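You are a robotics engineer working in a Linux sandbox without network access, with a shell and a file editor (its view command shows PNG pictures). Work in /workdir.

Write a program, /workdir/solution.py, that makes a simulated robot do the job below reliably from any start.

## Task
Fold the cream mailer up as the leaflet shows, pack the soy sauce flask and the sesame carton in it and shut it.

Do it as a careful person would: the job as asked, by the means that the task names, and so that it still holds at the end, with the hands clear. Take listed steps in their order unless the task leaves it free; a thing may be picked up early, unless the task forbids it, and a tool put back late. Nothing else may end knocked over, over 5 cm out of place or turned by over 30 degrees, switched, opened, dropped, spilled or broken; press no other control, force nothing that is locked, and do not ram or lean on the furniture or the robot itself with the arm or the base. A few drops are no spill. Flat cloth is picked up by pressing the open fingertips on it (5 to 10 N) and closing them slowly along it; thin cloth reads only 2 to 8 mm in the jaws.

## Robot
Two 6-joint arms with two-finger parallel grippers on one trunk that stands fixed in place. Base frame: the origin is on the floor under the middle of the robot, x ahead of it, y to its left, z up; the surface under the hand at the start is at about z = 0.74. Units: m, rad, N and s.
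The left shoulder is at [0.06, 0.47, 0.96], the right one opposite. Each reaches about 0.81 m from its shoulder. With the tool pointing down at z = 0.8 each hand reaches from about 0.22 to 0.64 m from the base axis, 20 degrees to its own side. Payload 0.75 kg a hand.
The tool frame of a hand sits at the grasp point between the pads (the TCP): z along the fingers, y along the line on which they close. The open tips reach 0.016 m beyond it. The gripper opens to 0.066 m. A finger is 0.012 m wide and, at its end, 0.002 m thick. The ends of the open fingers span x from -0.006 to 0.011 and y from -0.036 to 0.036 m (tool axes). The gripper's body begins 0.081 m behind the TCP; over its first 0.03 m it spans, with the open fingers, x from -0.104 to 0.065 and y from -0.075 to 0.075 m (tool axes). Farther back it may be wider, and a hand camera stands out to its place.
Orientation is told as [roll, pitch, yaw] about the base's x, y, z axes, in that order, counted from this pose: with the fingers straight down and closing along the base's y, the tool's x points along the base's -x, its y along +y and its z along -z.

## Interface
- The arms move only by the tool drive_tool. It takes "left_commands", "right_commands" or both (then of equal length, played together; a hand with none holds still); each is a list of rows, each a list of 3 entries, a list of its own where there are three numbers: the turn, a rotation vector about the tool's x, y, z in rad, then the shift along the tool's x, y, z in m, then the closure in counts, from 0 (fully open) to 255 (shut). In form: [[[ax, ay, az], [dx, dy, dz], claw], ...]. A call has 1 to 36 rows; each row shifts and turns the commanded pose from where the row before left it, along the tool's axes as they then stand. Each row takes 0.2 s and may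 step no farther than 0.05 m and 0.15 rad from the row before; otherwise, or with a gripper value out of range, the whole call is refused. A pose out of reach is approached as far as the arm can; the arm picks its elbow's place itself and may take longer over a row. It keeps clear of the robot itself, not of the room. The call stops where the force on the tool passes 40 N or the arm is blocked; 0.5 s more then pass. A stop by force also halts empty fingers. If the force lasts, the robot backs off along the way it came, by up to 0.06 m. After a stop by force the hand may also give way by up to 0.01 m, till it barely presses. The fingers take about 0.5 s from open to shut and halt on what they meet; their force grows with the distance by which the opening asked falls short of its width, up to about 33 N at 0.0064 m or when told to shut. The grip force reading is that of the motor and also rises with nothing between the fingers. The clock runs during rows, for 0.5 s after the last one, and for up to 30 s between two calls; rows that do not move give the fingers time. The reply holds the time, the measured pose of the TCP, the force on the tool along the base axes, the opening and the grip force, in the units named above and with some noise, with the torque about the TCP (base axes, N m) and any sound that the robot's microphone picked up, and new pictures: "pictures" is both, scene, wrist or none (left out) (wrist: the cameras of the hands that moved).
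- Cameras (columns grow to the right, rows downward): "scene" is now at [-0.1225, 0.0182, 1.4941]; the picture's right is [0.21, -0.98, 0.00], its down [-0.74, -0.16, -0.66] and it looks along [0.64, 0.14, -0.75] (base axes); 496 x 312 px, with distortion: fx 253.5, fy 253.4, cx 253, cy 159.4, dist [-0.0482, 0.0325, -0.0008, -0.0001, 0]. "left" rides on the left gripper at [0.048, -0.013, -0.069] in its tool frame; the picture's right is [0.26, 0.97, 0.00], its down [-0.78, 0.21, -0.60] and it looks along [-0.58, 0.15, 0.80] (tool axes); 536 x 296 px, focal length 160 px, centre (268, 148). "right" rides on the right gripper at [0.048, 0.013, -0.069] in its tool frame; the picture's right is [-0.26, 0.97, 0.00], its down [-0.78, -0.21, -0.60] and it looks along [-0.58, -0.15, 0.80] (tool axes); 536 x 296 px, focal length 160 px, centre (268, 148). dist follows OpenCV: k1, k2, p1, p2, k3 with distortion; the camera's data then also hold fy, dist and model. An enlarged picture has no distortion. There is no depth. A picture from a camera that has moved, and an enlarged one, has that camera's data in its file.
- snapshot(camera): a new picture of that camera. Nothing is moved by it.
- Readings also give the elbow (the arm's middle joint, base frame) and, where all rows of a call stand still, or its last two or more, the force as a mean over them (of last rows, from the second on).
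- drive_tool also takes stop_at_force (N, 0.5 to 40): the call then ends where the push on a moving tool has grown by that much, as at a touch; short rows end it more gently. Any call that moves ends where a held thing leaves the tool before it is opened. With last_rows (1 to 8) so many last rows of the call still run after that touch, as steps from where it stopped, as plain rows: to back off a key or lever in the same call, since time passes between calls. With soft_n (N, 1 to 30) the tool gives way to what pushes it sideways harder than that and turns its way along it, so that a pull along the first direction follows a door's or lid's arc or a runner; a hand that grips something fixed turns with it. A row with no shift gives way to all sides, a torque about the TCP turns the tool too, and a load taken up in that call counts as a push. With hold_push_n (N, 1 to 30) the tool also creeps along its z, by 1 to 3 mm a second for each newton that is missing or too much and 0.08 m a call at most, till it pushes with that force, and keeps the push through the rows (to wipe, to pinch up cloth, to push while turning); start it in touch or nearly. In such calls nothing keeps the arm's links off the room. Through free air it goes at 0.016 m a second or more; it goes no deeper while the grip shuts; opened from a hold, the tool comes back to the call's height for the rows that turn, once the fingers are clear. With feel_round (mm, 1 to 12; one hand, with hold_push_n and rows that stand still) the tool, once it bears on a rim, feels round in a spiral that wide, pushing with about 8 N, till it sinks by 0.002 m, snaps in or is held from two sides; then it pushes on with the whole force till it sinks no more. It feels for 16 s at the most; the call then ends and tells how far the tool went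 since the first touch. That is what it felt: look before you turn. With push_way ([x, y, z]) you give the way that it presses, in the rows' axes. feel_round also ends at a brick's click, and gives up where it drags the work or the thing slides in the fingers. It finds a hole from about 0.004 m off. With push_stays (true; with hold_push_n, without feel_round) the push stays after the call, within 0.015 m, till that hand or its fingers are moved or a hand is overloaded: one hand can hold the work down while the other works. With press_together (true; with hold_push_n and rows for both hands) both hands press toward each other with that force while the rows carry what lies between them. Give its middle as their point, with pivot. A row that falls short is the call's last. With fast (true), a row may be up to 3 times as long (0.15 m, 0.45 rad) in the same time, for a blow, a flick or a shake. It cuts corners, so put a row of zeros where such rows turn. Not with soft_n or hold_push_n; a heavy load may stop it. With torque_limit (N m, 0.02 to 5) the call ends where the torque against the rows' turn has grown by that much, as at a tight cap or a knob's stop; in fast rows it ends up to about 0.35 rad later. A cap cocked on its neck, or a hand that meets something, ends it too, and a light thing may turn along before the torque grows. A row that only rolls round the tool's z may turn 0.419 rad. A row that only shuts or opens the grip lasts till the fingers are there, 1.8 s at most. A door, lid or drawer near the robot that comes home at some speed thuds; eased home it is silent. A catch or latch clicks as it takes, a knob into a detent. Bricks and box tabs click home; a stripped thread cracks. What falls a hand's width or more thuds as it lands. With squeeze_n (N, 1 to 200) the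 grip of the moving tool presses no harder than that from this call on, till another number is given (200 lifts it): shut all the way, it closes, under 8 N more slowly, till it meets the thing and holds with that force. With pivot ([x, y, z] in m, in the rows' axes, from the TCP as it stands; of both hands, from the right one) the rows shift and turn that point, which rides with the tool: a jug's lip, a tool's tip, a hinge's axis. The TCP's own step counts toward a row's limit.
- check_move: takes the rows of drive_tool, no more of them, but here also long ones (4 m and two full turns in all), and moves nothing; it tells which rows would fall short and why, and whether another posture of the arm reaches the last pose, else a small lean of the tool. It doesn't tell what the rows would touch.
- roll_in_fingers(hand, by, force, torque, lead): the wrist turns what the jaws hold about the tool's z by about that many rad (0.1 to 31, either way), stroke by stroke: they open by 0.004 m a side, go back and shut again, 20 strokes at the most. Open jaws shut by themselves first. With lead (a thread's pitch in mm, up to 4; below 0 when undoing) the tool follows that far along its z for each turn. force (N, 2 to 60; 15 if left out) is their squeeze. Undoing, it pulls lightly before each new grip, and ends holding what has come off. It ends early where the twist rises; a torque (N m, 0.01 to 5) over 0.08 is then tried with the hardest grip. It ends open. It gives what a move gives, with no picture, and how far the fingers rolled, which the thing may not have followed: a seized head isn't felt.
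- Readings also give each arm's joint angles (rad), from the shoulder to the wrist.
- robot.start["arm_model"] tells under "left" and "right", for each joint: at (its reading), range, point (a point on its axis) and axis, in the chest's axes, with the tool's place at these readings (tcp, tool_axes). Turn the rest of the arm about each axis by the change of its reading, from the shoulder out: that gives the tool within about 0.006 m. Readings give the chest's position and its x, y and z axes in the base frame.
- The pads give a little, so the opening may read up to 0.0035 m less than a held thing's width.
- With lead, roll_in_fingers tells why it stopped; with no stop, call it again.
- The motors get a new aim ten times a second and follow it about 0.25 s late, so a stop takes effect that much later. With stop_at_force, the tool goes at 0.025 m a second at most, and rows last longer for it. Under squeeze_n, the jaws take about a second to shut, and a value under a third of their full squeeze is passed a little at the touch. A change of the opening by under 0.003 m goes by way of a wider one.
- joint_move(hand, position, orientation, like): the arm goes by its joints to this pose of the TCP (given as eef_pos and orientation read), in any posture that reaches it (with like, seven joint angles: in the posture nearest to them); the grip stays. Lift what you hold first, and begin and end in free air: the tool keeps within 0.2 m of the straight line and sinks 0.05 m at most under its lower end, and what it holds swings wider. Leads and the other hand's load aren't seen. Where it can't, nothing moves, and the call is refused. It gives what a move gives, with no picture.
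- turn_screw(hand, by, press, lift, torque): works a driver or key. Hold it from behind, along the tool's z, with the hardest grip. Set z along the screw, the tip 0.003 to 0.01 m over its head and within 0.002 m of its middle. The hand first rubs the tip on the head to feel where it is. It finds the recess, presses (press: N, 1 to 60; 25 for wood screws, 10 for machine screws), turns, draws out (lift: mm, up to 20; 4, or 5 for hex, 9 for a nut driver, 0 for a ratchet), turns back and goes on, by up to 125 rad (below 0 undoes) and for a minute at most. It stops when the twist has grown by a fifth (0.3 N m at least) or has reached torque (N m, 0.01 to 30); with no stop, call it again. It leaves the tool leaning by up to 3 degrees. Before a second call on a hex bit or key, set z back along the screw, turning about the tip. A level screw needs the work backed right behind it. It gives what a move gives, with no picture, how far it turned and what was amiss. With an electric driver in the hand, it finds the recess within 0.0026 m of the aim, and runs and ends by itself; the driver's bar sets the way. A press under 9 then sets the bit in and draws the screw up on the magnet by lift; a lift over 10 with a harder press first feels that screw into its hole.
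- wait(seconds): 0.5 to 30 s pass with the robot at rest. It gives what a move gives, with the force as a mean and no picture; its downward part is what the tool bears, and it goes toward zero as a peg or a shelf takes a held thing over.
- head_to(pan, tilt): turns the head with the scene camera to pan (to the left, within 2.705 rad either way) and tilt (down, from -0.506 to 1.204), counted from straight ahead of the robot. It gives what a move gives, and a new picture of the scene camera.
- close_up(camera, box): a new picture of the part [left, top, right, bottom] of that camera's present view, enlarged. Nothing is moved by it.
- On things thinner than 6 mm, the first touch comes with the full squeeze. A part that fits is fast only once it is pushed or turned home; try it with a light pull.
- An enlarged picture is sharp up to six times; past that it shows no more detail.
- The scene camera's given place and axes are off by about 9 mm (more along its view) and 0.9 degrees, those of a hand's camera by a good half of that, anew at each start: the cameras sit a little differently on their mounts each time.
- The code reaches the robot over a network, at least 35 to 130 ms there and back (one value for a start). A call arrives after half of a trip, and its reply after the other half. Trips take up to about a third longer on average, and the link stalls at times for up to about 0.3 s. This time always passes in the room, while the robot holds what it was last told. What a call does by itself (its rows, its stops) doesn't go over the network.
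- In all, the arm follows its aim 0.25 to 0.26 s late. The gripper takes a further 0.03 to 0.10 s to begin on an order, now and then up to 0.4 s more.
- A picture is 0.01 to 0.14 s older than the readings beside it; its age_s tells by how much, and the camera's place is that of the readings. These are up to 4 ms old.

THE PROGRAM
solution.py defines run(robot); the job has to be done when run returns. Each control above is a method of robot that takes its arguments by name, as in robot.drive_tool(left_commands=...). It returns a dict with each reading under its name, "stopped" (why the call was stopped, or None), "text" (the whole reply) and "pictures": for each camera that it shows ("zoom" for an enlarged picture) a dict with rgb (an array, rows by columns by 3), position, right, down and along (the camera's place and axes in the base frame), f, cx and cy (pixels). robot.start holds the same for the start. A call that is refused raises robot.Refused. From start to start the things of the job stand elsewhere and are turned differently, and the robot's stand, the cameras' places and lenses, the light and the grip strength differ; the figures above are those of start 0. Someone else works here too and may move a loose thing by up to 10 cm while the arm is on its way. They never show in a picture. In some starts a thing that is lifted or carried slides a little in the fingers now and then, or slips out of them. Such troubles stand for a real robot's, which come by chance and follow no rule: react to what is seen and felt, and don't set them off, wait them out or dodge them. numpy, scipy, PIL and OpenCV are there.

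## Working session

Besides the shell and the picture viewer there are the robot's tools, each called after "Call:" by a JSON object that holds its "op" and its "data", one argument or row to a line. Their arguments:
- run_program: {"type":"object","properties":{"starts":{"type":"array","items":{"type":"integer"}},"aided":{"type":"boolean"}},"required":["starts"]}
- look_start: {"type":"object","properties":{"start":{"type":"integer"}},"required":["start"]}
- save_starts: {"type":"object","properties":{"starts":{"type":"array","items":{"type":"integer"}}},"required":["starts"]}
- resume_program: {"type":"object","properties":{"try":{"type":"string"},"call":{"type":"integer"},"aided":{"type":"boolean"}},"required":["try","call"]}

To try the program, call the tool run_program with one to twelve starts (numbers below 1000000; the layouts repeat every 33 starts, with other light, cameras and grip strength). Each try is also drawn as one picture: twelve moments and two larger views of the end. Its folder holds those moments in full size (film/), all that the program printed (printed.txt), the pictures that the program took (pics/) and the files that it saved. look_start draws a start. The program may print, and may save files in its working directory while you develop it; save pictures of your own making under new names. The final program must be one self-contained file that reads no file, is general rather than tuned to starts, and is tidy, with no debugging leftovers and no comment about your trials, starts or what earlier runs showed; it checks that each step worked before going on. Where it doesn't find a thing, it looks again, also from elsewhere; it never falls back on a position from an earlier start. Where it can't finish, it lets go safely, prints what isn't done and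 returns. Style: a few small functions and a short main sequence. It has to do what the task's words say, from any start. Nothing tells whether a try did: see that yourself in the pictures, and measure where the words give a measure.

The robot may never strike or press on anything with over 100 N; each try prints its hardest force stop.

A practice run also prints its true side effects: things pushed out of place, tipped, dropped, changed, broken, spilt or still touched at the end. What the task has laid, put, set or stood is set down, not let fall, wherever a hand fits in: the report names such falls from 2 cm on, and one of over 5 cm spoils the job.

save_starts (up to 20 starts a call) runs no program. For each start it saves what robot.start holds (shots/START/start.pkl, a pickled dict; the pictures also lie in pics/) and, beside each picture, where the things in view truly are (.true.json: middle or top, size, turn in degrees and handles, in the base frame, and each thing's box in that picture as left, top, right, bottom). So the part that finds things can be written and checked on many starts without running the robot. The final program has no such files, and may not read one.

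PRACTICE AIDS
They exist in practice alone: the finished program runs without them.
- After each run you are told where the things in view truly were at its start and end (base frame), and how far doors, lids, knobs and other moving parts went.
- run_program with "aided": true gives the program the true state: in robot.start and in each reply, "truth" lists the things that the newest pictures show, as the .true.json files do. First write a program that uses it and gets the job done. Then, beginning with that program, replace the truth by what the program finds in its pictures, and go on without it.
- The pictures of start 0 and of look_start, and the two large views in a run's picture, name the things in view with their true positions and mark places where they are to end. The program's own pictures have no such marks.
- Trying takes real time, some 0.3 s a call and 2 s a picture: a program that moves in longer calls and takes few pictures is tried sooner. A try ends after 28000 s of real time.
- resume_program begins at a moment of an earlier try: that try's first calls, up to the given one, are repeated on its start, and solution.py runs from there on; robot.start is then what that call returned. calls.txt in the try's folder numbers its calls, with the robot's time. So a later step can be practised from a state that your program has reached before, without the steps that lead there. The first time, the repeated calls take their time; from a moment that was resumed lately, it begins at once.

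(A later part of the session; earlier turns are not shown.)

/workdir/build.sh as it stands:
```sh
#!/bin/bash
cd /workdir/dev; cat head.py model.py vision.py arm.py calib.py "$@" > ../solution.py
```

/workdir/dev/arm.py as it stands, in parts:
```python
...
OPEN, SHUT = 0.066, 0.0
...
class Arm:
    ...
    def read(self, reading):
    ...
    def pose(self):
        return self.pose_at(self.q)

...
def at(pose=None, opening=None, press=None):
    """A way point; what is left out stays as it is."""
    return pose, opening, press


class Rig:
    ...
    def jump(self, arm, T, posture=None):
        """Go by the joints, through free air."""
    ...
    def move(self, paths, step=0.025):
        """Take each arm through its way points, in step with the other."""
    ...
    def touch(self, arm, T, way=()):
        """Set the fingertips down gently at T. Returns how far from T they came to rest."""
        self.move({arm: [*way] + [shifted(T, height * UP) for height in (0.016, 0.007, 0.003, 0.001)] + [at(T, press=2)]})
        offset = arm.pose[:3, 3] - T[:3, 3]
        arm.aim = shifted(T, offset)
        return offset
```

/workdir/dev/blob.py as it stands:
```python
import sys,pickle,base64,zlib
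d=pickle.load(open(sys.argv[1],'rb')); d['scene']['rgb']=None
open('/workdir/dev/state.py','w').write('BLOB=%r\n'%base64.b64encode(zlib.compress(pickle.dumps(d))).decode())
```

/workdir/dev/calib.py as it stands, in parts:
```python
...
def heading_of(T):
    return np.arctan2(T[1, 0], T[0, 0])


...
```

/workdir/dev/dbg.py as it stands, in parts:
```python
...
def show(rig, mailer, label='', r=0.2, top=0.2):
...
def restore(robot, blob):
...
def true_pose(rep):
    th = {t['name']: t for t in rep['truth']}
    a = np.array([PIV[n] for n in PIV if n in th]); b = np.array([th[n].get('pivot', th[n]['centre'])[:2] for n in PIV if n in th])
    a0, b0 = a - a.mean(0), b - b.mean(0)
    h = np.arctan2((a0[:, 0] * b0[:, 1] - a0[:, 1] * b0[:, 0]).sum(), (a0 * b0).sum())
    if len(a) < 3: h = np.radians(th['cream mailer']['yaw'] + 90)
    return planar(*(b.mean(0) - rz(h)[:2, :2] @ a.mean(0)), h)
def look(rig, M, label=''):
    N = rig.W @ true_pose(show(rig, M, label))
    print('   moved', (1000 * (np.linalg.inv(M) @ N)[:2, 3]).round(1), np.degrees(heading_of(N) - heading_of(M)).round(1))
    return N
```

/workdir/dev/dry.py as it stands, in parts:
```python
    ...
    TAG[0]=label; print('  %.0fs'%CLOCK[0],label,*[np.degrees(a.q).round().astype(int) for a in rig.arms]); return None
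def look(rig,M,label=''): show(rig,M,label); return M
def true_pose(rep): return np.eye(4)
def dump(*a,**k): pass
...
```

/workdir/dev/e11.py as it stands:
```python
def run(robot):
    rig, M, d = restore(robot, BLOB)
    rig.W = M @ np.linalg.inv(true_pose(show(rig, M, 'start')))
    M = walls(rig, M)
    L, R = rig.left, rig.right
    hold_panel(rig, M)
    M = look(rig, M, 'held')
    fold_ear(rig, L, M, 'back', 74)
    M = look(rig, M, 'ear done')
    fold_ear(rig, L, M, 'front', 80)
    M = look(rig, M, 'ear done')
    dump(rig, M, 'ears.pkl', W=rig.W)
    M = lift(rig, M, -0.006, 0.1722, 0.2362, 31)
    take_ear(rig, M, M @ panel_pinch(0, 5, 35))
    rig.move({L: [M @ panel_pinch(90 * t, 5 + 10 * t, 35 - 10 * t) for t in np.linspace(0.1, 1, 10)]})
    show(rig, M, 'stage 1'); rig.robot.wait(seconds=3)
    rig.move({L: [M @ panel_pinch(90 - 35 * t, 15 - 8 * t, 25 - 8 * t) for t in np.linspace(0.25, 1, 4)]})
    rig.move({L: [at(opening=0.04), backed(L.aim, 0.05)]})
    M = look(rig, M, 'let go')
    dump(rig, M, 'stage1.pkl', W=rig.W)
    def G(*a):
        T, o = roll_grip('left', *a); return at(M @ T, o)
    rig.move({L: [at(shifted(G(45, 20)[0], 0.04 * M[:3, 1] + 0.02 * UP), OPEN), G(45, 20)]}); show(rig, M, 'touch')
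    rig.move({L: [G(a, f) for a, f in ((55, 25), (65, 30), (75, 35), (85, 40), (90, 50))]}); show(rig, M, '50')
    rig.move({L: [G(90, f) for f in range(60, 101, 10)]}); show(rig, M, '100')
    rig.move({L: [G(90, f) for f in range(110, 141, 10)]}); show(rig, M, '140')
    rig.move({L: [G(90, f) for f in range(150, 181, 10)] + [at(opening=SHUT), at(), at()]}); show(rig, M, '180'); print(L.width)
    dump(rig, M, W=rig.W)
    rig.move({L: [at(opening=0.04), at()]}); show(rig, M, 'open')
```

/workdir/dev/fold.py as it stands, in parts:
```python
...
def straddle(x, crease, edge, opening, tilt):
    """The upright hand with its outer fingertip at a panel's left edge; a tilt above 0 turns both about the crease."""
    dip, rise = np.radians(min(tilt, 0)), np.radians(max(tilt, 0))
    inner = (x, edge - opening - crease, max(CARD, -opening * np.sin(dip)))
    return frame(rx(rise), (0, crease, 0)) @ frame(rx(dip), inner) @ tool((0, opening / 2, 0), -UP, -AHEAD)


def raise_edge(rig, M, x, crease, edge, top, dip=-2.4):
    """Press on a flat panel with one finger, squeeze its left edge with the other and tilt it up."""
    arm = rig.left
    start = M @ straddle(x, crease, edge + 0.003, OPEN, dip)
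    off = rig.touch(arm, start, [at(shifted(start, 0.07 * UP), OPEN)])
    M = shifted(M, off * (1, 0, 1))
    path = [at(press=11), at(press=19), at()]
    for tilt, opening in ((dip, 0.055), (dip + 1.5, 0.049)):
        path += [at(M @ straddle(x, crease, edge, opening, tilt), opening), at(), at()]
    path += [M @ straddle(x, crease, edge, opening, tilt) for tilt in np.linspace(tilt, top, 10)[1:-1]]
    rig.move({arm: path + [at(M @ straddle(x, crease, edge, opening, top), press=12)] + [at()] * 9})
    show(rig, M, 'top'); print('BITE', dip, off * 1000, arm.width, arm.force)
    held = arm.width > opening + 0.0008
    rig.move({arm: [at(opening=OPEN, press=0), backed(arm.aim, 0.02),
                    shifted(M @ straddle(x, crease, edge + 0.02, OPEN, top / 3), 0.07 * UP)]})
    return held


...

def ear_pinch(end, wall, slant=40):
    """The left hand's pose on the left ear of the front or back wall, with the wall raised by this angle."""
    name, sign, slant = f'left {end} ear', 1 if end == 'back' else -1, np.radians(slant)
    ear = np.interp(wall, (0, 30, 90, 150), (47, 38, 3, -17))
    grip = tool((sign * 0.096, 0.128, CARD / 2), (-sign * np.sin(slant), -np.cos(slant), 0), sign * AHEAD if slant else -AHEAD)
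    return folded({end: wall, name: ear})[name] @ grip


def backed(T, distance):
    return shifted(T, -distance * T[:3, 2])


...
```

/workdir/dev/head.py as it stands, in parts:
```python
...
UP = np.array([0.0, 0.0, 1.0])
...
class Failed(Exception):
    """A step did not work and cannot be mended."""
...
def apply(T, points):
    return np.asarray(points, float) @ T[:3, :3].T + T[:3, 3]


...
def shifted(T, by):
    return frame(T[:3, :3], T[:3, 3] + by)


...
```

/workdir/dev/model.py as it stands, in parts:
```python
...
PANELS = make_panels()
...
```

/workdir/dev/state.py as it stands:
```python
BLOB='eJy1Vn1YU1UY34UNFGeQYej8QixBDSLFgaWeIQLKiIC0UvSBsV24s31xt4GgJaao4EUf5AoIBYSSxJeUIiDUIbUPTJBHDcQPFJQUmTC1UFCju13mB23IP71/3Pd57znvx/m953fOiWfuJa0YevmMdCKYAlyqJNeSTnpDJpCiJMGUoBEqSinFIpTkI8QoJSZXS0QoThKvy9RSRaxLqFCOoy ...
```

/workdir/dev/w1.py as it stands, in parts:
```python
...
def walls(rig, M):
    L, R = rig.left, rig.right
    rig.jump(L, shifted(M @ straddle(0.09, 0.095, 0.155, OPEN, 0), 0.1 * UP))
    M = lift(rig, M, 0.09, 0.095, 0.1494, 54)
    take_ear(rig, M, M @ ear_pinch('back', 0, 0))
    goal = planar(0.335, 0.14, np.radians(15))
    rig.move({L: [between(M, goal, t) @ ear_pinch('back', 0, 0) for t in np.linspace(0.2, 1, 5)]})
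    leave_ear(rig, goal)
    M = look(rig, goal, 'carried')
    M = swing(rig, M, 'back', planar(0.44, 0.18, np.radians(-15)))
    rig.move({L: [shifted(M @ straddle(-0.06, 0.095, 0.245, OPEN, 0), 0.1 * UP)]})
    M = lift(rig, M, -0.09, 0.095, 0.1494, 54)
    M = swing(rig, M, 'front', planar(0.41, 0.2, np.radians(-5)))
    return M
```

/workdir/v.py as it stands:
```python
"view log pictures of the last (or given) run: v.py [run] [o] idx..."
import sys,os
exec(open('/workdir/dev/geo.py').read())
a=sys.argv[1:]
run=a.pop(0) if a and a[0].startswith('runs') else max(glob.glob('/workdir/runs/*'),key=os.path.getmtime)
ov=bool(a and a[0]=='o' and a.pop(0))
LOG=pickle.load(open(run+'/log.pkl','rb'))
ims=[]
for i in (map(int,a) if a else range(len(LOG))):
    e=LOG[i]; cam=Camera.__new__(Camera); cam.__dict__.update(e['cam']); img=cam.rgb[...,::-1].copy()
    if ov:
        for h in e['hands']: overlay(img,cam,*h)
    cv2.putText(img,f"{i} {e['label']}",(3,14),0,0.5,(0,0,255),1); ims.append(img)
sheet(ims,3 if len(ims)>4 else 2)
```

Call:
{"op": "resume_program", "data": {
  "try": "006_start1",
  "call": 35,
  "aided": true
}}

```text
start 1: the program ran to its end; ended at 144 s after 42 calls; force stops 0; side effects: none; picture: runs/031_start1/film.png
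truly, at the start (base frame, m): cream mailer middle [0.362, 0.128, 0.741], turned -91.0 degrees; soy sauce flask middle [0.405, -0.341, 0.759], turned 124.0 degrees; cream mailer inside top [0.366, 0.128, 0.743], turned -91.0 degrees; sesame carton middle [0.357, -0.268, 0.758], turned 117.0 degrees; cream mailer front wall middle [0.269, 0.129, 0.741], turned to 0.0 degrees (shut 90.0, open 0.0); cream mailer right outer wall middle [0.36, -0.004, 0.741], turned to -0.0 degrees (shut 90.0, open 0.0); cream mailer back wall middle [0.454, 0.127, 0.741], turned to -0.0 degrees (shut 90.0, open 0.0); cream mailer right front ear middle [0.269, 0.008, 0.741], turned to -0.0 degrees (shut 90.0, open 0.0); cream mailer right wall top middle [0.36, -0.041, 0.741], turned to 0.0 degrees (shut 90.0, open 0.0); cream mailer right back ear middle [0.452, 0.006, 0.741], turned to 0.0 degrees (shut 90.0, open 0.0); cream mailer left outer wall middle [0.363, 0.26, 0.741], turned to -0.0 degrees (shut 90.0, open 0.0); cream mailer left front ear middle [0.272, 0.25, 0.741], turned to -0.0 degrees (shut 90.0, open 0.0); yellow board middle [0.384, -0.304, 0.744], turned 121.0 degrees; cream mailer left back ear middle [0.454, 0.249, 0.741], turned to 0.0 degrees (shut 90.0, open 0.0); cream mailer right inner wall middle [0.36, -0.077, 0.741], turned to 0.0 degrees (shut 90.0, open 0.0); cream mailer left wall top middle [0.363, 0.297, 0.741], turned to 0.0 degrees (shut 90.0, open 0.0)
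truly, at the end (base frame, m): cream mailer middle [0.36, 0.12, 0.742], turned -87.0 degrees; soy sauce flask middle [0.405, -0.341, 0.759], turned 124.0 degrees; cream mailer inside top [0.364, 0.12, 0.743], turned -87.0 degrees; sesame carton middle [0.357, -0.268, 0.758], turned 117.0 degrees; cream mailer left inner wall middle [0.351, 0.325, 0.742], turned to 0.5 degrees (shut 90.0, open 0.0); cream mailer left wall top middle [0.352, 0.288, 0.742], turned to -0.5 degrees (shut 90.0, open 0.0); cream mailer left outer wall middle [0.354, 0.252, 0.742], turned to 0.0 degrees (shut 90.0, open 0.0); cream mailer left back ear middle [0.446, 0.242, 0.755], turned to 29.6 degrees (shut 90.0, open 0.0); cream mailer left front ear middle [0.264, 0.234, 0.753], turned to 26.7 degrees (shut 90.0, open 0.0); cream mailer left lid wing middle [0.539, 0.24, 0.742], turned to 0.4 degrees (shut 90.0, open 0.0); cream mailer back wall middle [0.453, 0.124, 0.742], turned to -0.0 degrees (shut 90.0, open 0.0); cream mailer front wall middle [0.268, 0.116, 0.742], turned to 0.0 degrees (shut 90.0, open 0.0); cream mailer lid middle [0.543, 0.128, 0.742], turned to 0.0 degrees (shut 90.0, open 0.0); yellow board middle [0.384, -0.304, 0.744], turned 121.0 degrees; cream mailer tuck flap middle [0.63, 0.132, 0.742], turned to -0.0 degrees (shut 90.0, open 0.0); cream mailer right outer wall middle [0.366, -0.012, 0.742], turned to 0.0 degrees (shut 90.0, open 0.0)
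truly, parts that move: cream mailer front wall turns from 90 (shut) to 0 (open) degrees: 0 at the start, -0.1 to 0 on the way, 0 at the end; cream mailer right outer wall turns from 90 (shut) to 0 (open) degrees: -0 at the start, -0 to -0 on the way, 0 at the end; cream mailer back wall turns from 90 (shut) to 0 (open) degrees: -0 at the start, -0.1 to -0 on the way, -0 at the end; cream mailer right front ear turns from 90 (shut) to 0 (open) degrees: -0 at the start, -0 to -0 on the way, 0 at the end; cream mailer right wall top turns from 90 (shut) to 0 (open) degrees: 0 at the start, 0 to 0 on the way, 0 at the end; cream mailer right back ear turns from 90 (shut) to 0 (open) degrees: 0 at the start, 0 to 0.1 on the way, 0 at the end; cream mailer left outer wall turns from 90 (shut) to 0 (open) degrees: -0 at the start, -0.1 to 0.4 on the way, 0 at the end; cream mailer left front ear turns from 90 (shut) to 0 (open) degrees: -0 at the start, -0 to 57.3 on the way, 26.7 at the end
0 start |  @362,128,741 -1/0 | L [-71 326 260] R [ -76 -572  262]
1 top |  @362,126,742 0/0 Lbe=16 | L [ 89 123  10] R [ -77 -573  260]
BITE -2.4 [-1.2256 -0.0021  0.7924] 0.0504 [ 2.1 -2.3 12.4]
2 after |  @360,126,742 -1/0 | L [ 87 136  77] R [ -79 -573  260]
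   moved [-1.7 -2.4] -0.1
3 top |  @361,127,742 0/0 Lbe=17 | L [ 89 125  10] R [ -75 -570  259]
BITE -3.6 [-1.9979  0.8998  1.1892] 0.0508 [ 0.6  0.  10.5]
4 after |  @360,126,742 -1/0 | L [ 88 138  75] R [ -77 -570  260]
   moved [-0.2  0.2] 0.2
5 top |  @361,124,742 0/0 Lbe=18 | L [ 89 122  10] R [ -78 -570  260]
BITE -1.2 [-1.0088  0.2003  0.5842] 0.0506 [-0.5 -0.2 13. ]
6 after |  @359,122,742 0/0 | L [ 88 139  76] R [ -79 -570  260]
   moved [-0.8 -3.8] 0.3
7 top |  @359,123,742 0/0 Linner=13 | L [  0 210  11] R [ -79 -566  259]
BITE -2.4 [-2.4401  1.4326  1.0994] 0.0531 [ 0.   0.1 13.4]
8 after |  @359,123,742 0/0 | L [ -3 223  77] R [ -82 -566  260]
   moved [-0.2  1.2] 0.2
9 top |  @357,126,742 0/0 | L [ -2 213   9] R [ -83 -567  260]
BITE -3.4 [-0.7823  0.9466  0.9351] 0.0486 [0.1 0.7 8. ]
10 after |  @358,122,742 0/0 | L [  0 222  79] R [ -84 -567  260]
   moved [-1.  -1.2] 0.0
11 top |  @359,121,742 1/0 Lbe=61 | L [ 90 111  25] R [ -82 -566  260]
BITE -2.4 [-1.0899  0.2814  0.8144] 0.0512 [-3.9  4.7 10.6]
12 after |  @359,120,742 1/0 Lbe=30 | L [ 90 134  87] R [ -83 -566  261]
   moved [ 1.  -2.4] 0.6
13 top |  @360,121,742 1/0 Lfe=57 Lbe=30 | L [-91 112  26] R [ -87 -563  260]
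BITE -2.4 [-2.3329  0.9179  0.5706] 0.0508 [-1.2  2.5 15.1]
14 after |  @362,118,742 2/0 Lfe=27 Lbe=30 | L [-93 134  88] R [ -89 -563  261]
   moved [ 2.8 -1.6] 1.5
15 top |  @360,120,742 3/0 Lfe=27 Lbe=30 | L [ -4 204  22] R [-105 -559  260]
BITE -2.4 [-1.3818  2.9014  0.9238] 0.0487 [-2.5  1.8  2. ]
16 after |  @360,120,742 3/0 Lbe=30 Lfe=27 | L [ -2 222  88] R [-106 -558  261]
   moved [-1.7  1.9] 0.3
```

```bash
cd /workdir && cat > dev/e10.py <<'E'
def run(robot):
    rig, M, d = restore(robot, BLOB)
    rig.W = M @ np.linalg.inv(true_pose(show(rig, M, 'start')))
    L, R = rig.left, rig.right
    rig.jump(L, shifted(M @ straddle(0.0, 0.1722, 0.24, OPEN, 0), 0.1 * UP))
    crease, edge, name, x = 0.1722, 0.2362, 'left inner wall', 0
    A = ((-2.4, 0.055), (-0.9, 0.049), (3, 0.049), (8, 0.049), (14, 0.049), (21, 0.049))
    B = ((-2.2, 0.057), (0, 0.0535), (4, 0.0535), (9, 0.0535), (15, 0.0535), (21, 0.0535))
    C = ((-2.2, 0.054), (3, 0.054), (9, 0.054), (15, 0.054), (21, 0.054))
    for steps, press in ((A, 19), (B, 19), (C, 19), (A, 19)):
        start = M @ straddle(x, crease, edge + 0.003, OPEN, steps[0][0])
        off = rig.touch(L, start, [at(shifted(start, 0.04 * UP), OPEN)])
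        N = shifted(M, off * (1, 0, 1)); print('   ## off', off * 1000, L.force)
        rig.move({L: [at(press=11), at(press=press), at()]}); print('   ##', L.force)
        for t, o in steps:
            rig.move({L: [at(N @ straddle(x, crease, edge, o, t), o)]})
            rep = robot.close_up(camera='scene', box=[100, 60, 400, 250]); P = rig.W @ true_pose(rep)
            T = np.linalg.inv(P) @ L.pose
            print('   ##', t, o * 1000, round(L.width * 1000, 1), 'tilt %.1f' % np.degrees(np.arcsin(T[2, 1])), 'outer', (1000 * apply(T, (0, L.width / 2, 0))).round(1), 'inner z %.1f' % (1000 * apply(T, (0, -L.width / 2, 0))[2]), L.force, [u['now'] for u in rep['truth'] if u['name'].endswith((name, 'left wall top'))])
        rig.move({L: [at(opening=OPEN, press=0), backed(L.aim, 0.03)]})
        M = rig.W @ true_pose(show(rig, M, 'off'))
E
./build.sh fold.py dbg.py state.py e10.py
```

```text
(no output)
```

Call:
{"op": "resume_program", "data": {
  "try": "006_start1",
  "call": 35,
  "aided": true
}}

```text
start 1: the program ran to its end; ended at 102 s after 64 calls; force stops 0; side effects: none; picture: runs/032_start1/film.png
truly, at the start (base frame, m): cream mailer middle [0.362, 0.128, 0.741], turned -91.0 degrees; soy sauce flask middle [0.405, -0.341, 0.759], turned 124.0 degrees; cream mailer inside top [0.366, 0.128, 0.743], turned -91.0 degrees; sesame carton middle [0.357, -0.268, 0.758], turned 117.0 degrees; cream mailer front wall middle [0.269, 0.129, 0.741], turned to 0.0 degrees (shut 90.0, open 0.0); cream mailer right outer wall middle [0.36, -0.004, 0.741], turned to -0.0 degrees (shut 90.0, open 0.0); cream mailer back wall middle [0.454, 0.127, 0.741], turned to -0.0 degrees (shut 90.0, open 0.0); cream mailer right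 front ear middle [0.269, 0.008, 0.741], turned to -0.0 degrees (shut 90.0, open 0.0); cream mailer right wall top middle [0.36, -0.041, 0.741], turned to 0.0 degrees (shut 90.0, open 0.0); cream mailer right back ear middle [0.452, 0.006, 0.741], turned to 0.0 degrees (shut 90.0, open 0.0); cream mailer left outer wall middle [0.363, 0.26, 0.741], turned to -0.0 degrees (shut 90.0, open 0.0); cream mailer left front ear middle [0.272, 0.25, 0.741], turned to -0.0 degrees (shut 90.0, open 0.0); yellow board middle [0.384, -0.304, 0.744], turned 121.0 degrees; cream mailer left back ear middle [0.454, 0.249, 0.741], turned to 0.0 degrees (shut 90.0, open 0.0); cream mailer right inner wall middle [0.36, -0.077, 0.741], turned to 0.0 degrees (shut 90.0, open 0.0); cream mailer left wall top middle [0.363, 0.297, 0.741], turned to 0.0 degrees (shut 90.0, open 0.0)
truly, at the end (base frame, m): cream mailer middle [0.357, 0.127, 0.742], turned -89.0 degrees; soy sauce flask middle [0.405, -0.341, 0.759], turned 124.0 degrees; cream mailer inside top [0.361, 0.127, 0.743], turned -89.0 degrees; sesame carton middle [0.357, -0.268, 0.758], turned 117.0 degrees; cream mailer left inner wall middle [0.352, 0.332, 0.744], turned to 5.8 degrees (shut 90.0, open 0.0); cream mailer left wall top middle [0.353, 0.296, 0.742], turned to -1.3 degrees (shut 90.0, open 0.0); cream mailer left outer wall middle [0.354, 0.259, 0.742], turned to 0.1 degrees (shut 90.0, open 0.0); cream mailer left back ear middle [0.445, 0.25, 0.742], turned to -0.0 degrees (shut 90.0, open 0.0); cream mailer left front ear middle [0.263, 0.246, 0.742], turned to 0.0 degrees (shut 90.0, open 0.0); cream mailer left lid wing middle [0.538, 0.243, 0.742], turned to -0.0 degrees (shut 90.0, open 0.0); cream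 mailer back wall middle [0.45, 0.129, 0.742], turned to -0.0 degrees (shut 90.0, open 0.0); cream mailer front wall middle [0.265, 0.125, 0.742], turned to 0.1 degrees (shut 90.0, open 0.0); cream mailer lid middle [0.541, 0.131, 0.742], turned to 0.0 degrees (shut 90.0, open 0.0); yellow board middle [0.384, -0.304, 0.744], turned 121.0 degrees; cream mailer right outer wall middle [0.361, -0.005, 0.742], turned to 0.1 degrees (shut 90.0, open 0.0); cream mailer right back ear middle [0.451, 0.008, 0.742], turned to 0.1 degrees (shut 90.0, open 0.0)
truly, parts that move: cream mailer front wall turns from 90 (shut) to 0 (open) degrees: 0 at the start, 0 to 0.2 on the way, 0.1 at the end; cream mailer right outer wall turns from 90 (shut) to 0 (open) degrees: -0 at the start, -0 to 0.1 on the way, 0.1 at the end; cream mailer back wall turns from 90 (shut) to 0 (open) degrees: -0 at the start, -0.1 to -0 on the way, -0 at the end; cream mailer right front ear turns from 90 (shut) to 0 (open) degrees: -0 at the start, -0 to 0.1 on the way, 0.1 at the end; cream mailer right wall top turns from 90 (shut) to 0 (open) degrees: 0 at the start, 0 to 0 on the way, 0 at the end; cream mailer right back ear turns from 90 (shut) to 0 (open) degrees: 0 at the start, 0 to 0.1 on the way, 0.1 at the end; cream mailer left outer wall turns from 90 (shut) to 0 (open) degrees: -0 at the start, -0.2 to 0.1 on the way, 0.1 at the end; cream mailer left front ear turns from 90 (shut) to 0 (open) degrees: -0 at the start, -0 to -0 on the way, 0 at the end
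 49.0 54.7 tilt 2.5 outer [ -2. 237.   7.] inner z 4.6 [ 0.4 -0.1 17.4] [6.3, -0.7]
   ## 8 49.0 54.3 tilt 7.5 outer [ -2.1 236.6  12.8] inner z 5.7 [ 0.7 -0.7 16.7] [10.6, 0.0]
   ## 14 49.0 53.7 tilt 13.5 outer [ -2.2 234.7  19.1] inner z 6.5 [ 0.1  0.5 17. ] [15.6, 0.9]
   ## 21 49.0 53.7 tilt 20.4 outer [ -2.2 232.6  26.5] inner z 7.7 [ 1.8  0.3 17.7] [22.5, 0.9]
1 off |  @361,126,742 0/0 | L [ -2 197  47] R [ -79 -573  260]
   ## off [-1.0762  1.0748  0.993 ] [ 0.5  0.3 10. ]
   ## [ 3.3 -1.8 20.9]
   ## -2.2 57.0 61.1 tilt -2.5 outer [ -1.5 236.8   1.2] inner z 3.8 [ 0.1 -0.3 18.3] [3.3, -2.1]
   ## 0 53.5 57.2 tilt -0.1 outer [ -1.6 237.4   4. ] inner z 4.1 [ 3.  -0.1 15. ] [5.2, -1.4]
   ## 4 53.5 57.2 tilt 3.5 outer [ -1.9 237.    8.2] inner z 4.7 [ 1.1  0.3 14.7] [8.8, -1.3]
   ## 9 53.5 57.0 tilt 8.6 outer [ -1.8 236.1  13.6] inner z 5.2 [ 0.4  0.2 17.1] [13.3, -0.7]
   ## 15 53.5 57.0 tilt 14.5 outer [ -2.  234.6  20. ] inner z 5.8 [ 0.2  0.4 15.4] [18.3, 0.1]
   ## 21 53.5 57.0 tilt 20.5 outer [ -1.9 232.2  26.5] inner z 6.5 [-0.3  1.3 16.7] [23.6, 0.9]
2 off |  @360,125,742 1/0 | L [ -1 195  46] R [ -87 -570  260]
   ## off [-0.9246  1.5382  0.8612] [-1.1  1.4 12.7]
   ## [-0.3 -0.8 23.7]
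   ## -2.2 54.0 59.3 tilt -2.6 outer [ -1.3 237.    1.1] inner z 3.7 [ 2.   0.6 22.1] [4.0, -2.7]
   ## 3 54.0 58.5 tilt 2.5 outer [ -0.3 237.1   6.9] inner z 4.3 [ 0.5 -0.7 15.8] [7.8, -1.5]
   ## 9 54.0 58.6 tilt 8.7 outer [ -0.3 236.3  13.9] inner z 5.0 [-0.4  0.6 18. ] [13.4, -0.9]
   ## 15 54.0 58.6 tilt 14.8 outer [ -0.4 234.6  20.3] inner z 5.3 [-0.1  1.8 18.1] [18.7, -0.2]
   ## 21 54.0 58.3 tilt 20.6 outer [ -0.2 232.3  26.4] inner z 5.9 [-1.2  1.3 18.2] [23.8, 0.5]
3 off |  @359,127,742 1/0 Linner=5 | L [  0 195  46] R [ -93 -568  260]
   ## off [-1.743   1.1331  1.0124] [-2.3  1.2 11.5]
   ## [ 3.7 -1.5 20.1]
   ## -2.4 55.0 59.5 tilt -2.6 outer [ -2.6 237.    1.1] inner z 3.8 [ 2.5 -0.6 21.1] [4.6, -2.0]
   ## -0.9 49.0 56.9 tilt -1.1 outer [ -2.2 237.3   3.1] inner z 4.2 [ 1.7 -1.7 17.2] [6.1, -1.7]
   ## 3 49.0 54.1 tilt 2.7 outer [ -2.1 236.9   7.8] inner z 5.3 [ 0.2  0.3 17.2] [9.9, -1.5]
   ## 8 49.0 54.3 tilt 7.5 outer [ -2.  236.2  12.9] inner z 5.8 [-0.8  0.2 17.7] [14.2, -0.9]
   ## 14 49.0 54.3 tilt 13.5 outer [ -2.3 234.8  19.5] inner z 6.8 [-0.4  2.1 18.4] [19.4, -0.1]
   ## 21 49.0 54.3 tilt 20.2 outer [ -2.1 232.5  26.5] inner z 7.7 [-0.1  0.3 16.3] [25.3, 0.8]
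4 off |  @357,127,742 1/0 Linner=6 | L [ -1 197  48] R [ -96 -569  260]
```

```bash
cd /workdir && python3 - <<'E'
s=open('dev/fold.py').read()
a=s.index('def raise_edge'); b=s.index('def ear_pinch(')
s=s[:a]+'''def raise_edge(rig, M, x, crease, edge, top, dip):
    """Press on a flat panel with one finger, squeeze its left edge with the other and tilt it up."""
    arm = rig.left
    start = M @ straddle(x, crease, edge + 0.003, OPEN, dip)
    off = rig.touch(arm, start, [at(shifted(start, 0.07 * UP), OPEN)])
    M = shifted(M, off - 0.5 * M[:3, 1] * (off @ M[:3, 1]))
    rig.move({arm: [at(press=11), at(press=19)]})
    print('TILT', np.degrees(np.arcsin(arm.pose[2, 1])))
    dip -= np.clip(np.degrees(np.arcsin(arm.pose[2, 1])) - dip, -1, 1)
    for tilt, opening in ((dip, 0.056), (dip + 2, 0.0515)):
        rig.move({arm: [at(M @ straddle(x, crease, edge, opening, tilt), opening), at()]})
    path = [M @ straddle(x, crease, edge, opening, tilt) for tilt in np.linspace(3, top, 9)]
    rig.move({arm: path + [at(press=14)] + [at()] * 9})
    show(rig, M, 'top'); print('BITE', dip, off * 1000, arm.width, arm.force)
    held = arm.width > opening + 0.0008
    rig.move({arm: [at(opening=OPEN, press=0), backed(arm.aim, 0.02),
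                    shifted(M @ straddle(x, crease, edge + 0.02, OPEN, top / 3), 0.07 * UP)]})
    return held


def lift(rig, M, *args):
    for dip in (-2.4, -2.9, -1.9, -2.4):
        held = raise_edge(rig, M, *args, dip)
        M = look(rig, M, 'raised')
        if held:
            return M
    raise Failed('an edge could not be raised')


'''+s[b:]
open('dev/fold.py','w').write(s)
E
sed -i 's/M = lift(rig, M, -0.006, 0.1722, 0.2362, 31)/M = lift(rig, M, -0.002, 0.1722, 0.2362, 31)/' dev/e11.py
./build.sh fold.py dbg.py state.py w1.py e11.py && python3 dev/dry.py | grep '!!\|rror\|time' | head
```

```text
time 160.1
```

Call:
{"op": "resume_program", "data": {
  "try": "006_start1",
  "call": 35,
  "aided": true
}}

```text
start 1: the program crashed; ended at 108 s after 34 calls; force stops 0; side effects: none; picture: runs/033_start1/film.png
truly, at the start (base frame, m): cream mailer middle [0.362, 0.128, 0.741], turned -91.0 degrees; soy sauce flask middle [0.405, -0.341, 0.759], turned 124.0 degrees; cream mailer inside top [0.366, 0.128, 0.743], turned -91.0 degrees; sesame carton middle [0.357, -0.268, 0.758], turned 117.0 degrees; cream mailer front wall middle [0.269, 0.129, 0.741], turned to 0.0 degrees (shut 90.0, open 0.0); cream mailer right outer wall middle [0.36, -0.004, 0.741], turned to -0.0 degrees (shut 90.0, open 0.0); cream mailer back wall middle [0.454, 0.127, 0.741], turned to -0.0 degrees (shut 90.0, open 0.0); cream mailer right front ear middle [0.269, 0.008, 0.741], turned to -0.0 degrees (shut 90.0, open 0.0); cream mailer right wall top middle [0.36, -0.041, 0.741], turned to 0.0 degrees (shut 90.0, open 0.0); cream mailer right back ear middle [0.452, 0.006, 0.741], turned to 0.0 degrees (shut 90.0, open 0.0); cream mailer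 left outer wall middle [0.363, 0.26, 0.741], turned to -0.0 degrees (shut 90.0, open 0.0); cream mailer left front ear middle [0.272, 0.25, 0.741], turned to -0.0 degrees (shut 90.0, open 0.0); yellow board middle [0.384, -0.304, 0.744], turned 121.0 degrees; cream mailer left back ear middle [0.454, 0.249, 0.741], turned to 0.0 degrees (shut 90.0, open 0.0); cream mailer right inner wall middle [0.36, -0.077, 0.741], turned to 0.0 degrees (shut 90.0, open 0.0); cream mailer left wall top middle [0.363, 0.297, 0.741], turned to 0.0 degrees (shut 90.0, open 0.0)
truly, at the end (base frame, m): cream mailer middle [0.363, 0.13, 0.742], turned -90.0 degrees; soy sauce flask middle [0.405, -0.341, 0.759], turned 124.0 degrees; cream mailer inside top [0.367, 0.13, 0.743], turned -90.0 degrees; sesame carton middle [0.357, -0.268, 0.758], turned 117.0 degrees; cream mailer left back ear middle [0.454, 0.244, 0.76], turned to 44.2 degrees (shut 90.0, open 0.0); cream mailer left outer wall middle [0.363, 0.262, 0.742], turned to 0.1 degrees (shut 90.0, open 0.0); cream mailer left lid wing middle [0.546, 0.242, 0.742], turned to 0.5 degrees (shut 90.0, open 0.0); cream mailer left wall top middle [0.363, 0.299, 0.742], turned to -0.1 degrees (shut 90.0, open 0.0); cream mailer left inner wall middle [0.362, 0.335, 0.742], turned to -0.1 degrees (shut 90.0, open 0.0); cream mailer back wall middle [0.456, 0.13, 0.741], turned to 0.0 degrees (shut 90.0, open 0.0); cream mailer lid middle [0.546, 0.13, 0.742], turned to 0.0 degrees (shut 90.0, open 0.0); cream mailer left front ear middle [0.271, 0.251, 0.742], turned to 0.0 degrees (shut 90.0, open 0.0); cream mailer tuck flap middle [0.634, 0.131, 0.742], turned to -0.0 degrees (shut 90.0, open 0.0); cream mailer front wall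 middle [0.271, 0.13, 0.742], turned to -0.0 degrees (shut 90.0, open 0.0); cream mailer right back ear middle [0.454, 0.009, 0.742], turned to 0.0 degrees (shut 90.0, open 0.0); cream mailer right lid wing middle [0.547, 0.019, 0.742], turned to 0.0 degrees (shut 90.0, open 0.0)
truly, parts that move: cream mailer front wall turns from 90 (shut) to 0 (open) degrees: 0 at the start, 0 to 0 on the way, -0 at the end; cream mailer right outer wall turns from 90 (shut) to 0 (open) degrees: -0 at the start, -0 to -0 on the way, -0 at the end; cream mailer back wall turns from 90 (shut) to 0 (open) degrees: -0 at the start, -0 to 0.1 on the way, 0 at the end; cream mailer right front ear turns from 90 (shut) to 0 (open) degrees: -0 at the start, -0 to -0 on the way, -0 at the end; cream mailer right wall top turns from 90 (shut) to 0 (open) degrees: 0 at the start, 0 to 0 on the way, 0 at the end; cream mailer right back ear turns from 90 (shut) to 0 (open) degrees: 0 at the start, 0 to 0 on the way, 0 at the end; cream mailer left outer wall turns from 90 (shut) to 0 (open) degrees: -0 at the start, -0 to 0.4 on the way, 0.1 at the end; cream mailer left front ear turns from 90 (shut) to 0 (open) degrees: -0 at the start, -0 to -0 on the way, 0 at the end
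0 start |  @362,128,741 -1/0 | L [-71 326 260] R [ -76 -572  262]
TILT -2.5197853519124886
1 top |  @362,126,742 0/0 | L [ 90 114  24] R [ -77 -573  260]
BITE -2.280214648087511 [-1.154   0.0461  0.7872] 0.0497 [-5.6  5.9 14.2]
2 raised |  @363,124,742 -1/0 Lbe=10 | L [ 89 135  86] R [ -79 -573  260]
   moved [ 0.9 -4.4] -0.1
TILT -2.9296463031387643
3 top |  @364,124,742 0/0 Lbe=68 | L [ 90 111  24] R [ -78 -569  259]
BITE -2.8703536968612355 [-1.4415  1.7735  0.9176] 0.0505 [-4.7  4.5 14. ]
4 raised |  @364,123,742 -1/0 Lbe=35 | L [ 88 135  86] R [ -80 -569  260]
   moved [ 1.4 -0.8] 0.4
TILT -2.2029069132107773
5 top |  @363,127,742 0/0 Lbe=81 | L [ 88 107  24] R [ -84 -568  260]
BITE -1.5970930867892226 [-1.5108  0.5786  0.7373] 0.0502 [-3.1  2.6 13.2]
6 raised |  @364,126,741 0/0 Lbe=42 | L [ 89 134  86] R [ -86 -567  260]
   moved [-0.4  3.2] 0.1
TILT -2.3918983359566655
7 top |  @362,131,742 0/0 Lbe=80 | L [ 89 108  24] R [ -85 -571  260]
BITE -2.4081016640433344 [-1.1158  1.7768  1.0047] 0.0503 [-2.6  1.9 12.1]
8 raised |  @363,130,742 0/0 Lbe=44 | L [ 89 136  87] R [ -87 -570  261]
   moved [-0.8  4. ] 0.2
Traceback (most recent call last):
  File "solution.py", line 750, in run
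    M = walls(rig, M)
  File "solution.py", line 736, in walls
    M = lift(rig, M, 0.09, 0.095, 0.1494, 54)
  File "solution.py", line 584, in lift
    raise Failed('an edge could not be raised')
<run_path>.Failed: an edge could not be raised
```

```bash
cd /workdir && python3 - <<'E'
s=open('dev/fold.py').read()
s=s.replace("((dip, 0.056), (dip + 2, 0.0515))","((dip, 0.056), (dip + 1.8, min(0.0525, edge - crease - 0.0065)))")
s=s.replace("    held = arm.width > opening + 0.0008\n","").replace("    return held\n","")
s=s.replace("    print('TILT', np.degrees(np.arcsin(arm.pose[2, 1])))\n","")
a=s.index('def lift('); b=s.index('def ear_pinch(')
s=s[:a]+'''def lift(rig, M, panel, x, top):
    crease, edge = PANELS[panel][1][1], max(y for _, y in PANELS[panel][3])
    for dip in (-2.4, -2.9, -1.9, -2.4):
        raise_edge(rig, M, x, crease, edge, top, dip)
        M = look(rig, M, 'raised')
        if rig.angles[panel] > 0.3 * top:
            return M
    raise Failed('an edge could not be raised')


'''+s[b:]
open('dev/fold.py','w').write(s)
s=open('dev/w1.py').read()
s=s.replace("lift(rig, M, 0.09, 0.095, 0.1494, 54)","lift(rig, M, 'left back ear', 0.09, 54)").replace("lift(rig, M, -0.09, 0.095, 0.1494, 54)","lift(rig, M, 'left front ear', -0.09, 54)")
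open('dev/w1.py','w').write(s)
s=open('dev/e11.py').read()
s=s.replace("lift(rig, M, -0.002, 0.1722, 0.2362, 31)","lift(rig, M, 'left inner', -0.002, 33)")
open('dev/e11.py','w').write(s)
s=open('dev/dbg.py').read()
s=s.replace("""    N = rig.W @ true_pose(show(rig, M, label))
    print('   moved', (1000 * (np.linalg.inv(M) @ N)[:2, 3]).round(1), np.degrees(heading_of(N) - heading_of(M)).round(1))
""","""    rep = show(rig, M, label)
    N = rig.W @ true_pose(rep)
    rig.angles = {**getattr(rig, 'angles', {}), **{panel_name(t['name']): t['now'] for t in rep['truth'] if 'now' in t}}
""")
s+='''def panel_name(n):
    return n[13:].replace('wall top', 'top').replace(' wall', '').replace('lid wing', 'wing').replace('tuck flap', 'flap')
'''
open('dev/dbg.py','w').write(s)
s=open('dev/dry.py').read()
s=s.replace("def look(rig,M,label=''): show(rig,M,label); return M","def look(rig,M,label=''):\n    show(rig,M,label); rig.angles={n:80 for n in PANELS}; return M")
open('dev/dry.py','w').write(s)
E
./build.sh fold.py dbg.py state.py w1.py e11.py && python3 dev/dry.py | grep '!!\|rror\|time' | head
```

```text
time 160.29999999999998
```

Call:
{"op": "resume_program", "data": {
  "try": "006_start1",
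  "call": 35,
  "aided": true
}}

```text
start 1: the program crashed; ended at 235 s after 97 calls; force stops 0; side effects: mailer right inner is still touched; picture: runs/034_start1/film.png
truly, at the start (base frame, m): cream mailer middle [0.362, 0.128, 0.741], turned -91.0 degrees; soy sauce flask middle [0.405, -0.341, 0.759], turned 124.0 degrees; cream mailer inside top [0.366, 0.128, 0.743], turned -91.0 degrees; sesame carton middle [0.357, -0.268, 0.758], turned 117.0 degrees; cream mailer front wall middle [0.269, 0.129, 0.741], turned to 0.0 degrees (shut 90.0, open 0.0); cream mailer right outer wall middle [0.36, -0.004, 0.741], turned to -0.0 degrees (shut 90.0, open 0.0); cream mailer back wall middle [0.454, 0.127, 0.741], turned to -0.0 degrees (shut 90.0, open 0.0); cream mailer right front ear middle [0.269, 0.008, 0.741], turned to -0.0 degrees (shut 90.0, open 0.0); cream mailer right wall top middle [0.36, -0.041, 0.741], turned to 0.0 degrees (shut 90.0, open 0.0); cream mailer right back ear middle [0.452, 0.006, 0.741], turned to 0.0 degrees (shut 90.0, open 0.0); cream mailer left outer wall middle [0.363, 0.26, 0.741], turned to -0.0 degrees (shut 90.0, open 0.0); cream mailer left front ear middle [0.272, 0.25, 0.741], turned to -0.0 degrees (shut 90.0, open 0.0); yellow board middle [0.384, -0.304, 0.744], turned 121.0 degrees; cream mailer left back ear middle [0.454, 0.249, 0.741], turned to 0.0 degrees (shut 90.0, open 0.0); cream mailer right inner wall middle [0.36, -0.077, 0.741], turned to 0.0 degrees (shut 90.0, open 0.0); cream mailer left wall top middle [0.363, 0.297, 0.741], turned to 0.0 degrees (shut 90.0, open 0.0)
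truly, at the end (base frame, m): cream mailer middle [0.403, 0.201, 0.742], turned -92.0 degrees; soy sauce flask middle [0.405, -0.341, 0.759], turned 124.0 degrees; cream mailer inside top [0.407, 0.201, 0.743], turned -92.0 degrees; sesame carton middle [0.357, -0.268, 0.758], turned 117.0 degrees; cream mailer right inner wall middle [0.395, -0.004, 0.741], turned to 0.6 degrees (shut 90.0, open 0.0); cream mailer right wall top middle [0.397, 0.033, 0.741], turned to -0.5 degrees (shut 90.0, open 0.0); cream mailer right outer wall middle [0.398, 0.069, 0.742], turned to -0.0 degrees (shut 90.0, open 0.0); cream mailer left inner wall middle [0.41, 0.406, 0.742], turned to 0.6 degrees (shut 90.0, open 0.0); cream mailer right front ear middle [0.334, 0.082, 0.773], turned to -1.0 degrees (shut 90.0, open 0.0); cream mailer right back ear middle [0.471, 0.077, 0.771], turned to -0.9 degrees (shut 90.0, open 0.0); cream mailer left wall top middle [0.409, 0.37, 0.742], turned to -0.6 degrees (shut 90.0, open 0.0); cream mailer left outer wall middle [0.408, 0.333, 0.742], turned to 0.0 degrees (shut 90.0, open 0.0); cream mailer left front ear middle [0.367, 0.304, 0.778], turned to 75.7 degrees (shut 90.0, open 0.0); cream mailer left back ear middle [0.455, 0.302, 0.781], turned to 74.2 degrees (shut 90.0, open 0.0); cream mailer left lid wing middle [0.516, 0.309, 0.856], turned to -1.4 degrees (shut 90.0, open 0.0); cream mailer right lid wing middle [0.507, 0.086, 0.856], turned to 0.3 degrees (shut 90.0, open 0.0)
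truly, parts that move: cream mailer front wall turns from 90 (shut) to 0 (open) degrees: 0 at the start, -0.7 to 143.2 on the way, 80 at the end; cream mailer right outer wall turns from 90 (shut) to 0 (open) degrees: -0 at the start, -0.1 to 0.5 on the way, -0 at the end; cream mailer back wall turns from 90 (shut) to 0 (open) degrees: -0 at the start, -0.1 to 142.9 on the way, 70.9 at the end; cream mailer right front ear turns from 90 (shut) to 0 (open) degrees: -0 at the start, -14.5 to 0.3 on the way, -1 at the end; cream mailer right wall top turns from 90 (shut) to 0 (open) degrees: 0 at the start, -0.5 to 0 on the way, -0.5 at the end; cream mailer right back ear turns from 90 (shut) to 0 (open) degrees: 0 at the start, -14.4 to 0.5 on the way, -0.9 at the end; cream mailer left outer wall turns from 90 (shut) to 0 (open) degrees: -0 at the start, -0 to 2.4 on the way, 0 at the end; cream mailer left front ear turns from 90 (shut) to 0 (open) degrees: -0 at the start, -15.6 to 139.3 on the way, 75.7 at the end
  88] R [ 111 -639  261]
14 around |  @423,186,742 -21/0 Lfe=26 back=79 | L [-97 117  27] R [  90 -640  261]
0.05
15 pinched |  @423,183,742 -20/0 Lfe=46 back=76 | L [-97 117  29] R [  90 -640  261]
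0.0023
16 90 |  @396,194,743 -11/2 front=85 back=76 | L [-56 128  42] R [ -56 -657  261]
17 140 |  @404,199,742 -7/1 Lfe=-12 front=141 back=76 Rfe=-6 | L [-31 128  33] R [ -56 -657  261]
18 90 |  @405,200,747 -3/3 Lfe=6 front=88 back=76 | L [-59 129  40] R [ -56 -657  261]
19 released |  @406,200,741 -3/0 front=84 back=76 | L [-59 174  81] R [ -56 -657  261]
20 held |  @406,201,742 -3/0 front=84 | L [-53 180  82] R [  -2 -188    3]
21 back ear |  @406,201,742 -3/0 Lbe=131 back=73 front=84 | L [38 72 35] R [  -2 -189    3]
22 ear done |  @406,201,742 -3/0 Lbe=74 | L [ 31 165 106] R [  -2 -189    3]
23 front ear |  @406,201,742 -3/0 Lfe=139 Lbe=74 front=73 back=71 | L [-34  72  31] R [  -2 -189    3]
24 ear done |  @406,201,742 -3/0 Lfe=79 Lbe=74 front=73 | L [-28 164 104] R [  -2 -189    3]
STATE ears.pkl t 182.4
25 top |  @406,201,742 -3/0 Lfe=71 Lbe=74 front=77 | L [ -6 206  18] R [   2 -189    2]
BITE -2.174888521961491 [-3.4003  0.4686  0.7258] 0.052 [0.5 1.2 4.9]
26 raised |  @406,201,742 -3/0 Lfe=76 Lbe=74 front=78 | L [ -6 222  84] R [  -2 -189    3]
27 top |  @405,201,742 -3/0 Lfe=75 Lbe=74 front=78 | L [ -5 204  18] R [   0 -189    2]
BITE -2.760932060405779 [-1.9832  0.7138  1.0352] 0.052 [0.8 1.6 5.5]
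28 raised |  @405,201,742 -3/0 Lfe=77 Lbe=74 front=78 | L [ -5 222  85] R [  -2 -189    3]
29 top |  @404,201,741 -2/0 Lfe=73 Lbe=74 front=78 | L [ -7 205  18] R [   0 -189    2]
BITE -1.7510534133707432 [-1.9115  0.0908  0.7233] 0.0524 [-1.6  1.4  4.3]
30 raised |  @404,201,742 -2/0 Lfe=79 Lbe=74 front=79 | L [ -5 223  83] R [  -1 -189    3]
31 top |  @403,201,742 -2/0 Lfe=73 Lbe=74 front=80 | L [ -7 204  18] R [   1 -189    2]
BITE -2.37502244388187 [-2.3129  0.9141  0.8196] 0.0523 [-1.3  1.2  4.7]
32 raised |  @403,201,742 -2/0 Lfe=76 Lbe=74 front=80 | L [ -5 222  85] R [  -2 -189    3]
Traceback (most recent call last):
  File "solution.py", line 760, in run
    M = lift(rig, M, 'left inner', -0.002, 33)
  File "solution.py", line 582, in lift
    raise Failed('an edge could not be raised')
<run_path>.Failed: an edge could not be raised
```

```bash
cd /workdir && head -30 runs/034_start1/printed.txt; grep -n '18[0-4]\.' runs/034_start1/calls.txt; head -3 runs/034_start1/calls.txt; python3 v.py o 25 26 24 27
```

```text
0 start |  @362,128,741 -1/0 | L [-71 326 260] R [ -76 -572  262]
1 top |  @362,126,742 0/0 Lbe=57 | L [ 90 111  26] R [ -77 -573  260]
BITE -2.2762657861598226 [-1.2256 -0.0021  0.7924] 0.049 [-3.7  5.1 13.3]
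2 raised |  @362,126,742 0/0 Lbe=27 | L [ 88 135  86] R [ -79 -573  260]
3 around |  @362,126,742 0/0 Lbe=27 | L [ 96 117  27] R [ -82 -570  260]
0.0492
4 pinched |  @362,121,742 -1/0 Lbe=45 | L [ 97 116  27] R [ -82 -570  260]
0.002
5 carried |  @324,141,742 13/0 Lbe=28 | L [ 95 163  65] R [-189 -560  260]
6 around |  @324,141,742 13/0 Lbe=28 | L [ 95 117  28] R [-181 -558  260]
0.0488
7 pinched |  @324,137,742 13/0 Lbe=45 | L [ 96 116  28] R [-181 -558  260]
0.0018
8 90 |  @426,180,743 -19/1 Lbe=6 back=86 | L [ 57 126  41] R [  25 -645  260]
9 140 |  @425,181,743 -18/1 Lbe=-11 back=140 Rbe=-5 | L [ 33 127  33] R [  25 -645  260]
10 90 |  @423,188,752 -23/4 Lbe=10 back=90 | L [ 58 130  41] R [  25 -645  260]
11 released |  @422,188,741 -23/0 back=81 | L [ 54 174  78] R [  25 -645  260]
12 top |  @424,187,742 -22/0 Lfe=57 back=79 | L [-91 109  25] R [ 113 -639  259]
BITE -2.2598712014667104 [-2.2298  0.4588  1.1501] 0.051 [-0.7  0.5 14.1]
13 raised |  @423,186,742 -21/0 Lfe=26 back=79 | L [-94 135  88] R [ 111 -639  261]
14 around |  @423,186,742 -21/0 Lfe=26 back=79 | L [-97 117  27] R [  90 -640  261]
0.05
15 pinched |  @423,183,742 -20/0 Lfe=46 back=76 | L [-97 117  29] R [  90 -640  261]
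0.0023
16 90 |  @396,194,743 -11/2 front=85 back=76 | L [-56 128  42] R [ -56 -657  261]
17 140 |  @404,199,742 -7/1 Lfe=-12 front=141 back=76 Rfe=-6 | L [-31 128  33] R [ -56 -657  261]
18 90 |  @405,200,747 -3/3 Lfe=6 front=88 back=76 | L [-59 129  40] R [ -56 -657  261]
19 released |  @406,200,741 -3/0 front=84 back=76 | L [-59 174  81] R [ -56 -657  261]
20 held |  @406,201,742 -3/0 front=84 | L [-53 180  82] R [  -2 -188    3]
21 back ear |  @406,201,742 -3/0 Lbe=131 back=73 front=84 | L [38 72 35] R [  -2 -189    3]
98:98 180.4 s wait
99:99 182.4 s drive_tool
100:100 182.5 s close_up
1 1.8 s joint_move
2 3.3 s joint_move
3 3.4 s snapshot
```

View /tmp/a.png

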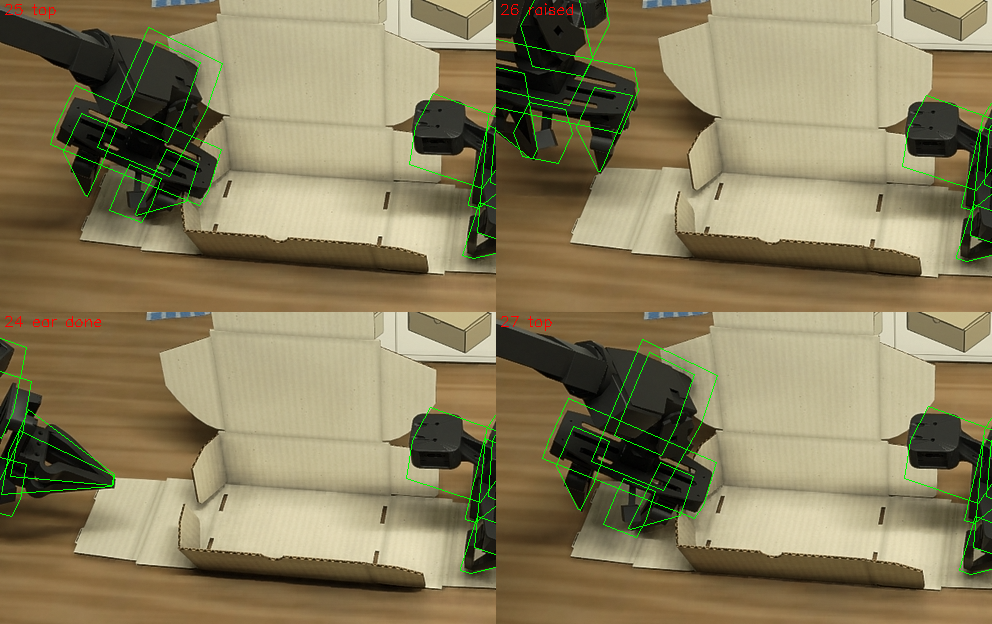

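```bash
cd /workdir && cp dev/state.py dev/state0.py && python3 dev/blob.py runs/034_start1/ears.pkl && cat > dev/e10.py <<'E'
def run(robot):
    rig, M, d = restore(robot, BLOB)
    rig.W = d['W']
    L, R = rig.left, rig.right
    for a in rig.arms: a.read(robot.start)
    M = look(rig, M, 'start')
    crease, edge, name, x = 0.1722, 0.2362, 'left inner wall', -0.002
    A = ((-2.4, 0.056), (-0.6, 0.0525), (3, 0.0525), (8, 0.0525), (14, 0.0525))
    B = ((-3.4, 0.056), (-1.6, 0.0525), (3, 0.0525), (8, 0.0525), (14, 0.0525))
    for steps, press in ((A, 19), (B, 19), (A, 26)):
        start = M @ straddle(x, crease, edge + 0.003, OPEN, steps[0][0])
        off = rig.touch(L, start, [at(shifted(start, 0.04 * UP), OPEN)])
        N = shifted(M, off * (1, 0, 1)); print('   ## off', off * 1000, L.force)
        rig.move({L: [at(press=11), at(press=press), at()]}); print('   ##', L.force)
        for t, o in steps:
            rig.move({L: [at(N @ straddle(x, crease, edge, o, t), o)]})
            rep = robot.close_up(camera='scene', box=[100, 60, 400, 250]); P = rig.W @ true_pose(rep)
            T = np.linalg.inv(P) @ L.pose
            print('   ##', t, o * 1000, round(L.width * 1000, 1), 'tilt %.1f' % np.degrees(np.arcsin(T[2, 1])), 'outer', (1000 * apply(T, (0, L.width / 2, 0))).round(1), 'inner z %.1f' % (1000 * apply(T, (0, -L.width / 2, 0))[2]), L.force, [u['now'] for u in rep['truth'] if u['name'].endswith((name, 'left wall top'))])
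            if t < -2: robot.snapshot(camera='left')
        rig.move({L: [at(opening=OPEN, press=0), backed(L.aim, 0.03)]})
        M = look(rig, M, 'off')
E
./build.sh fold.py dbg.py state.py e10.py
```

```text
(no output)
```

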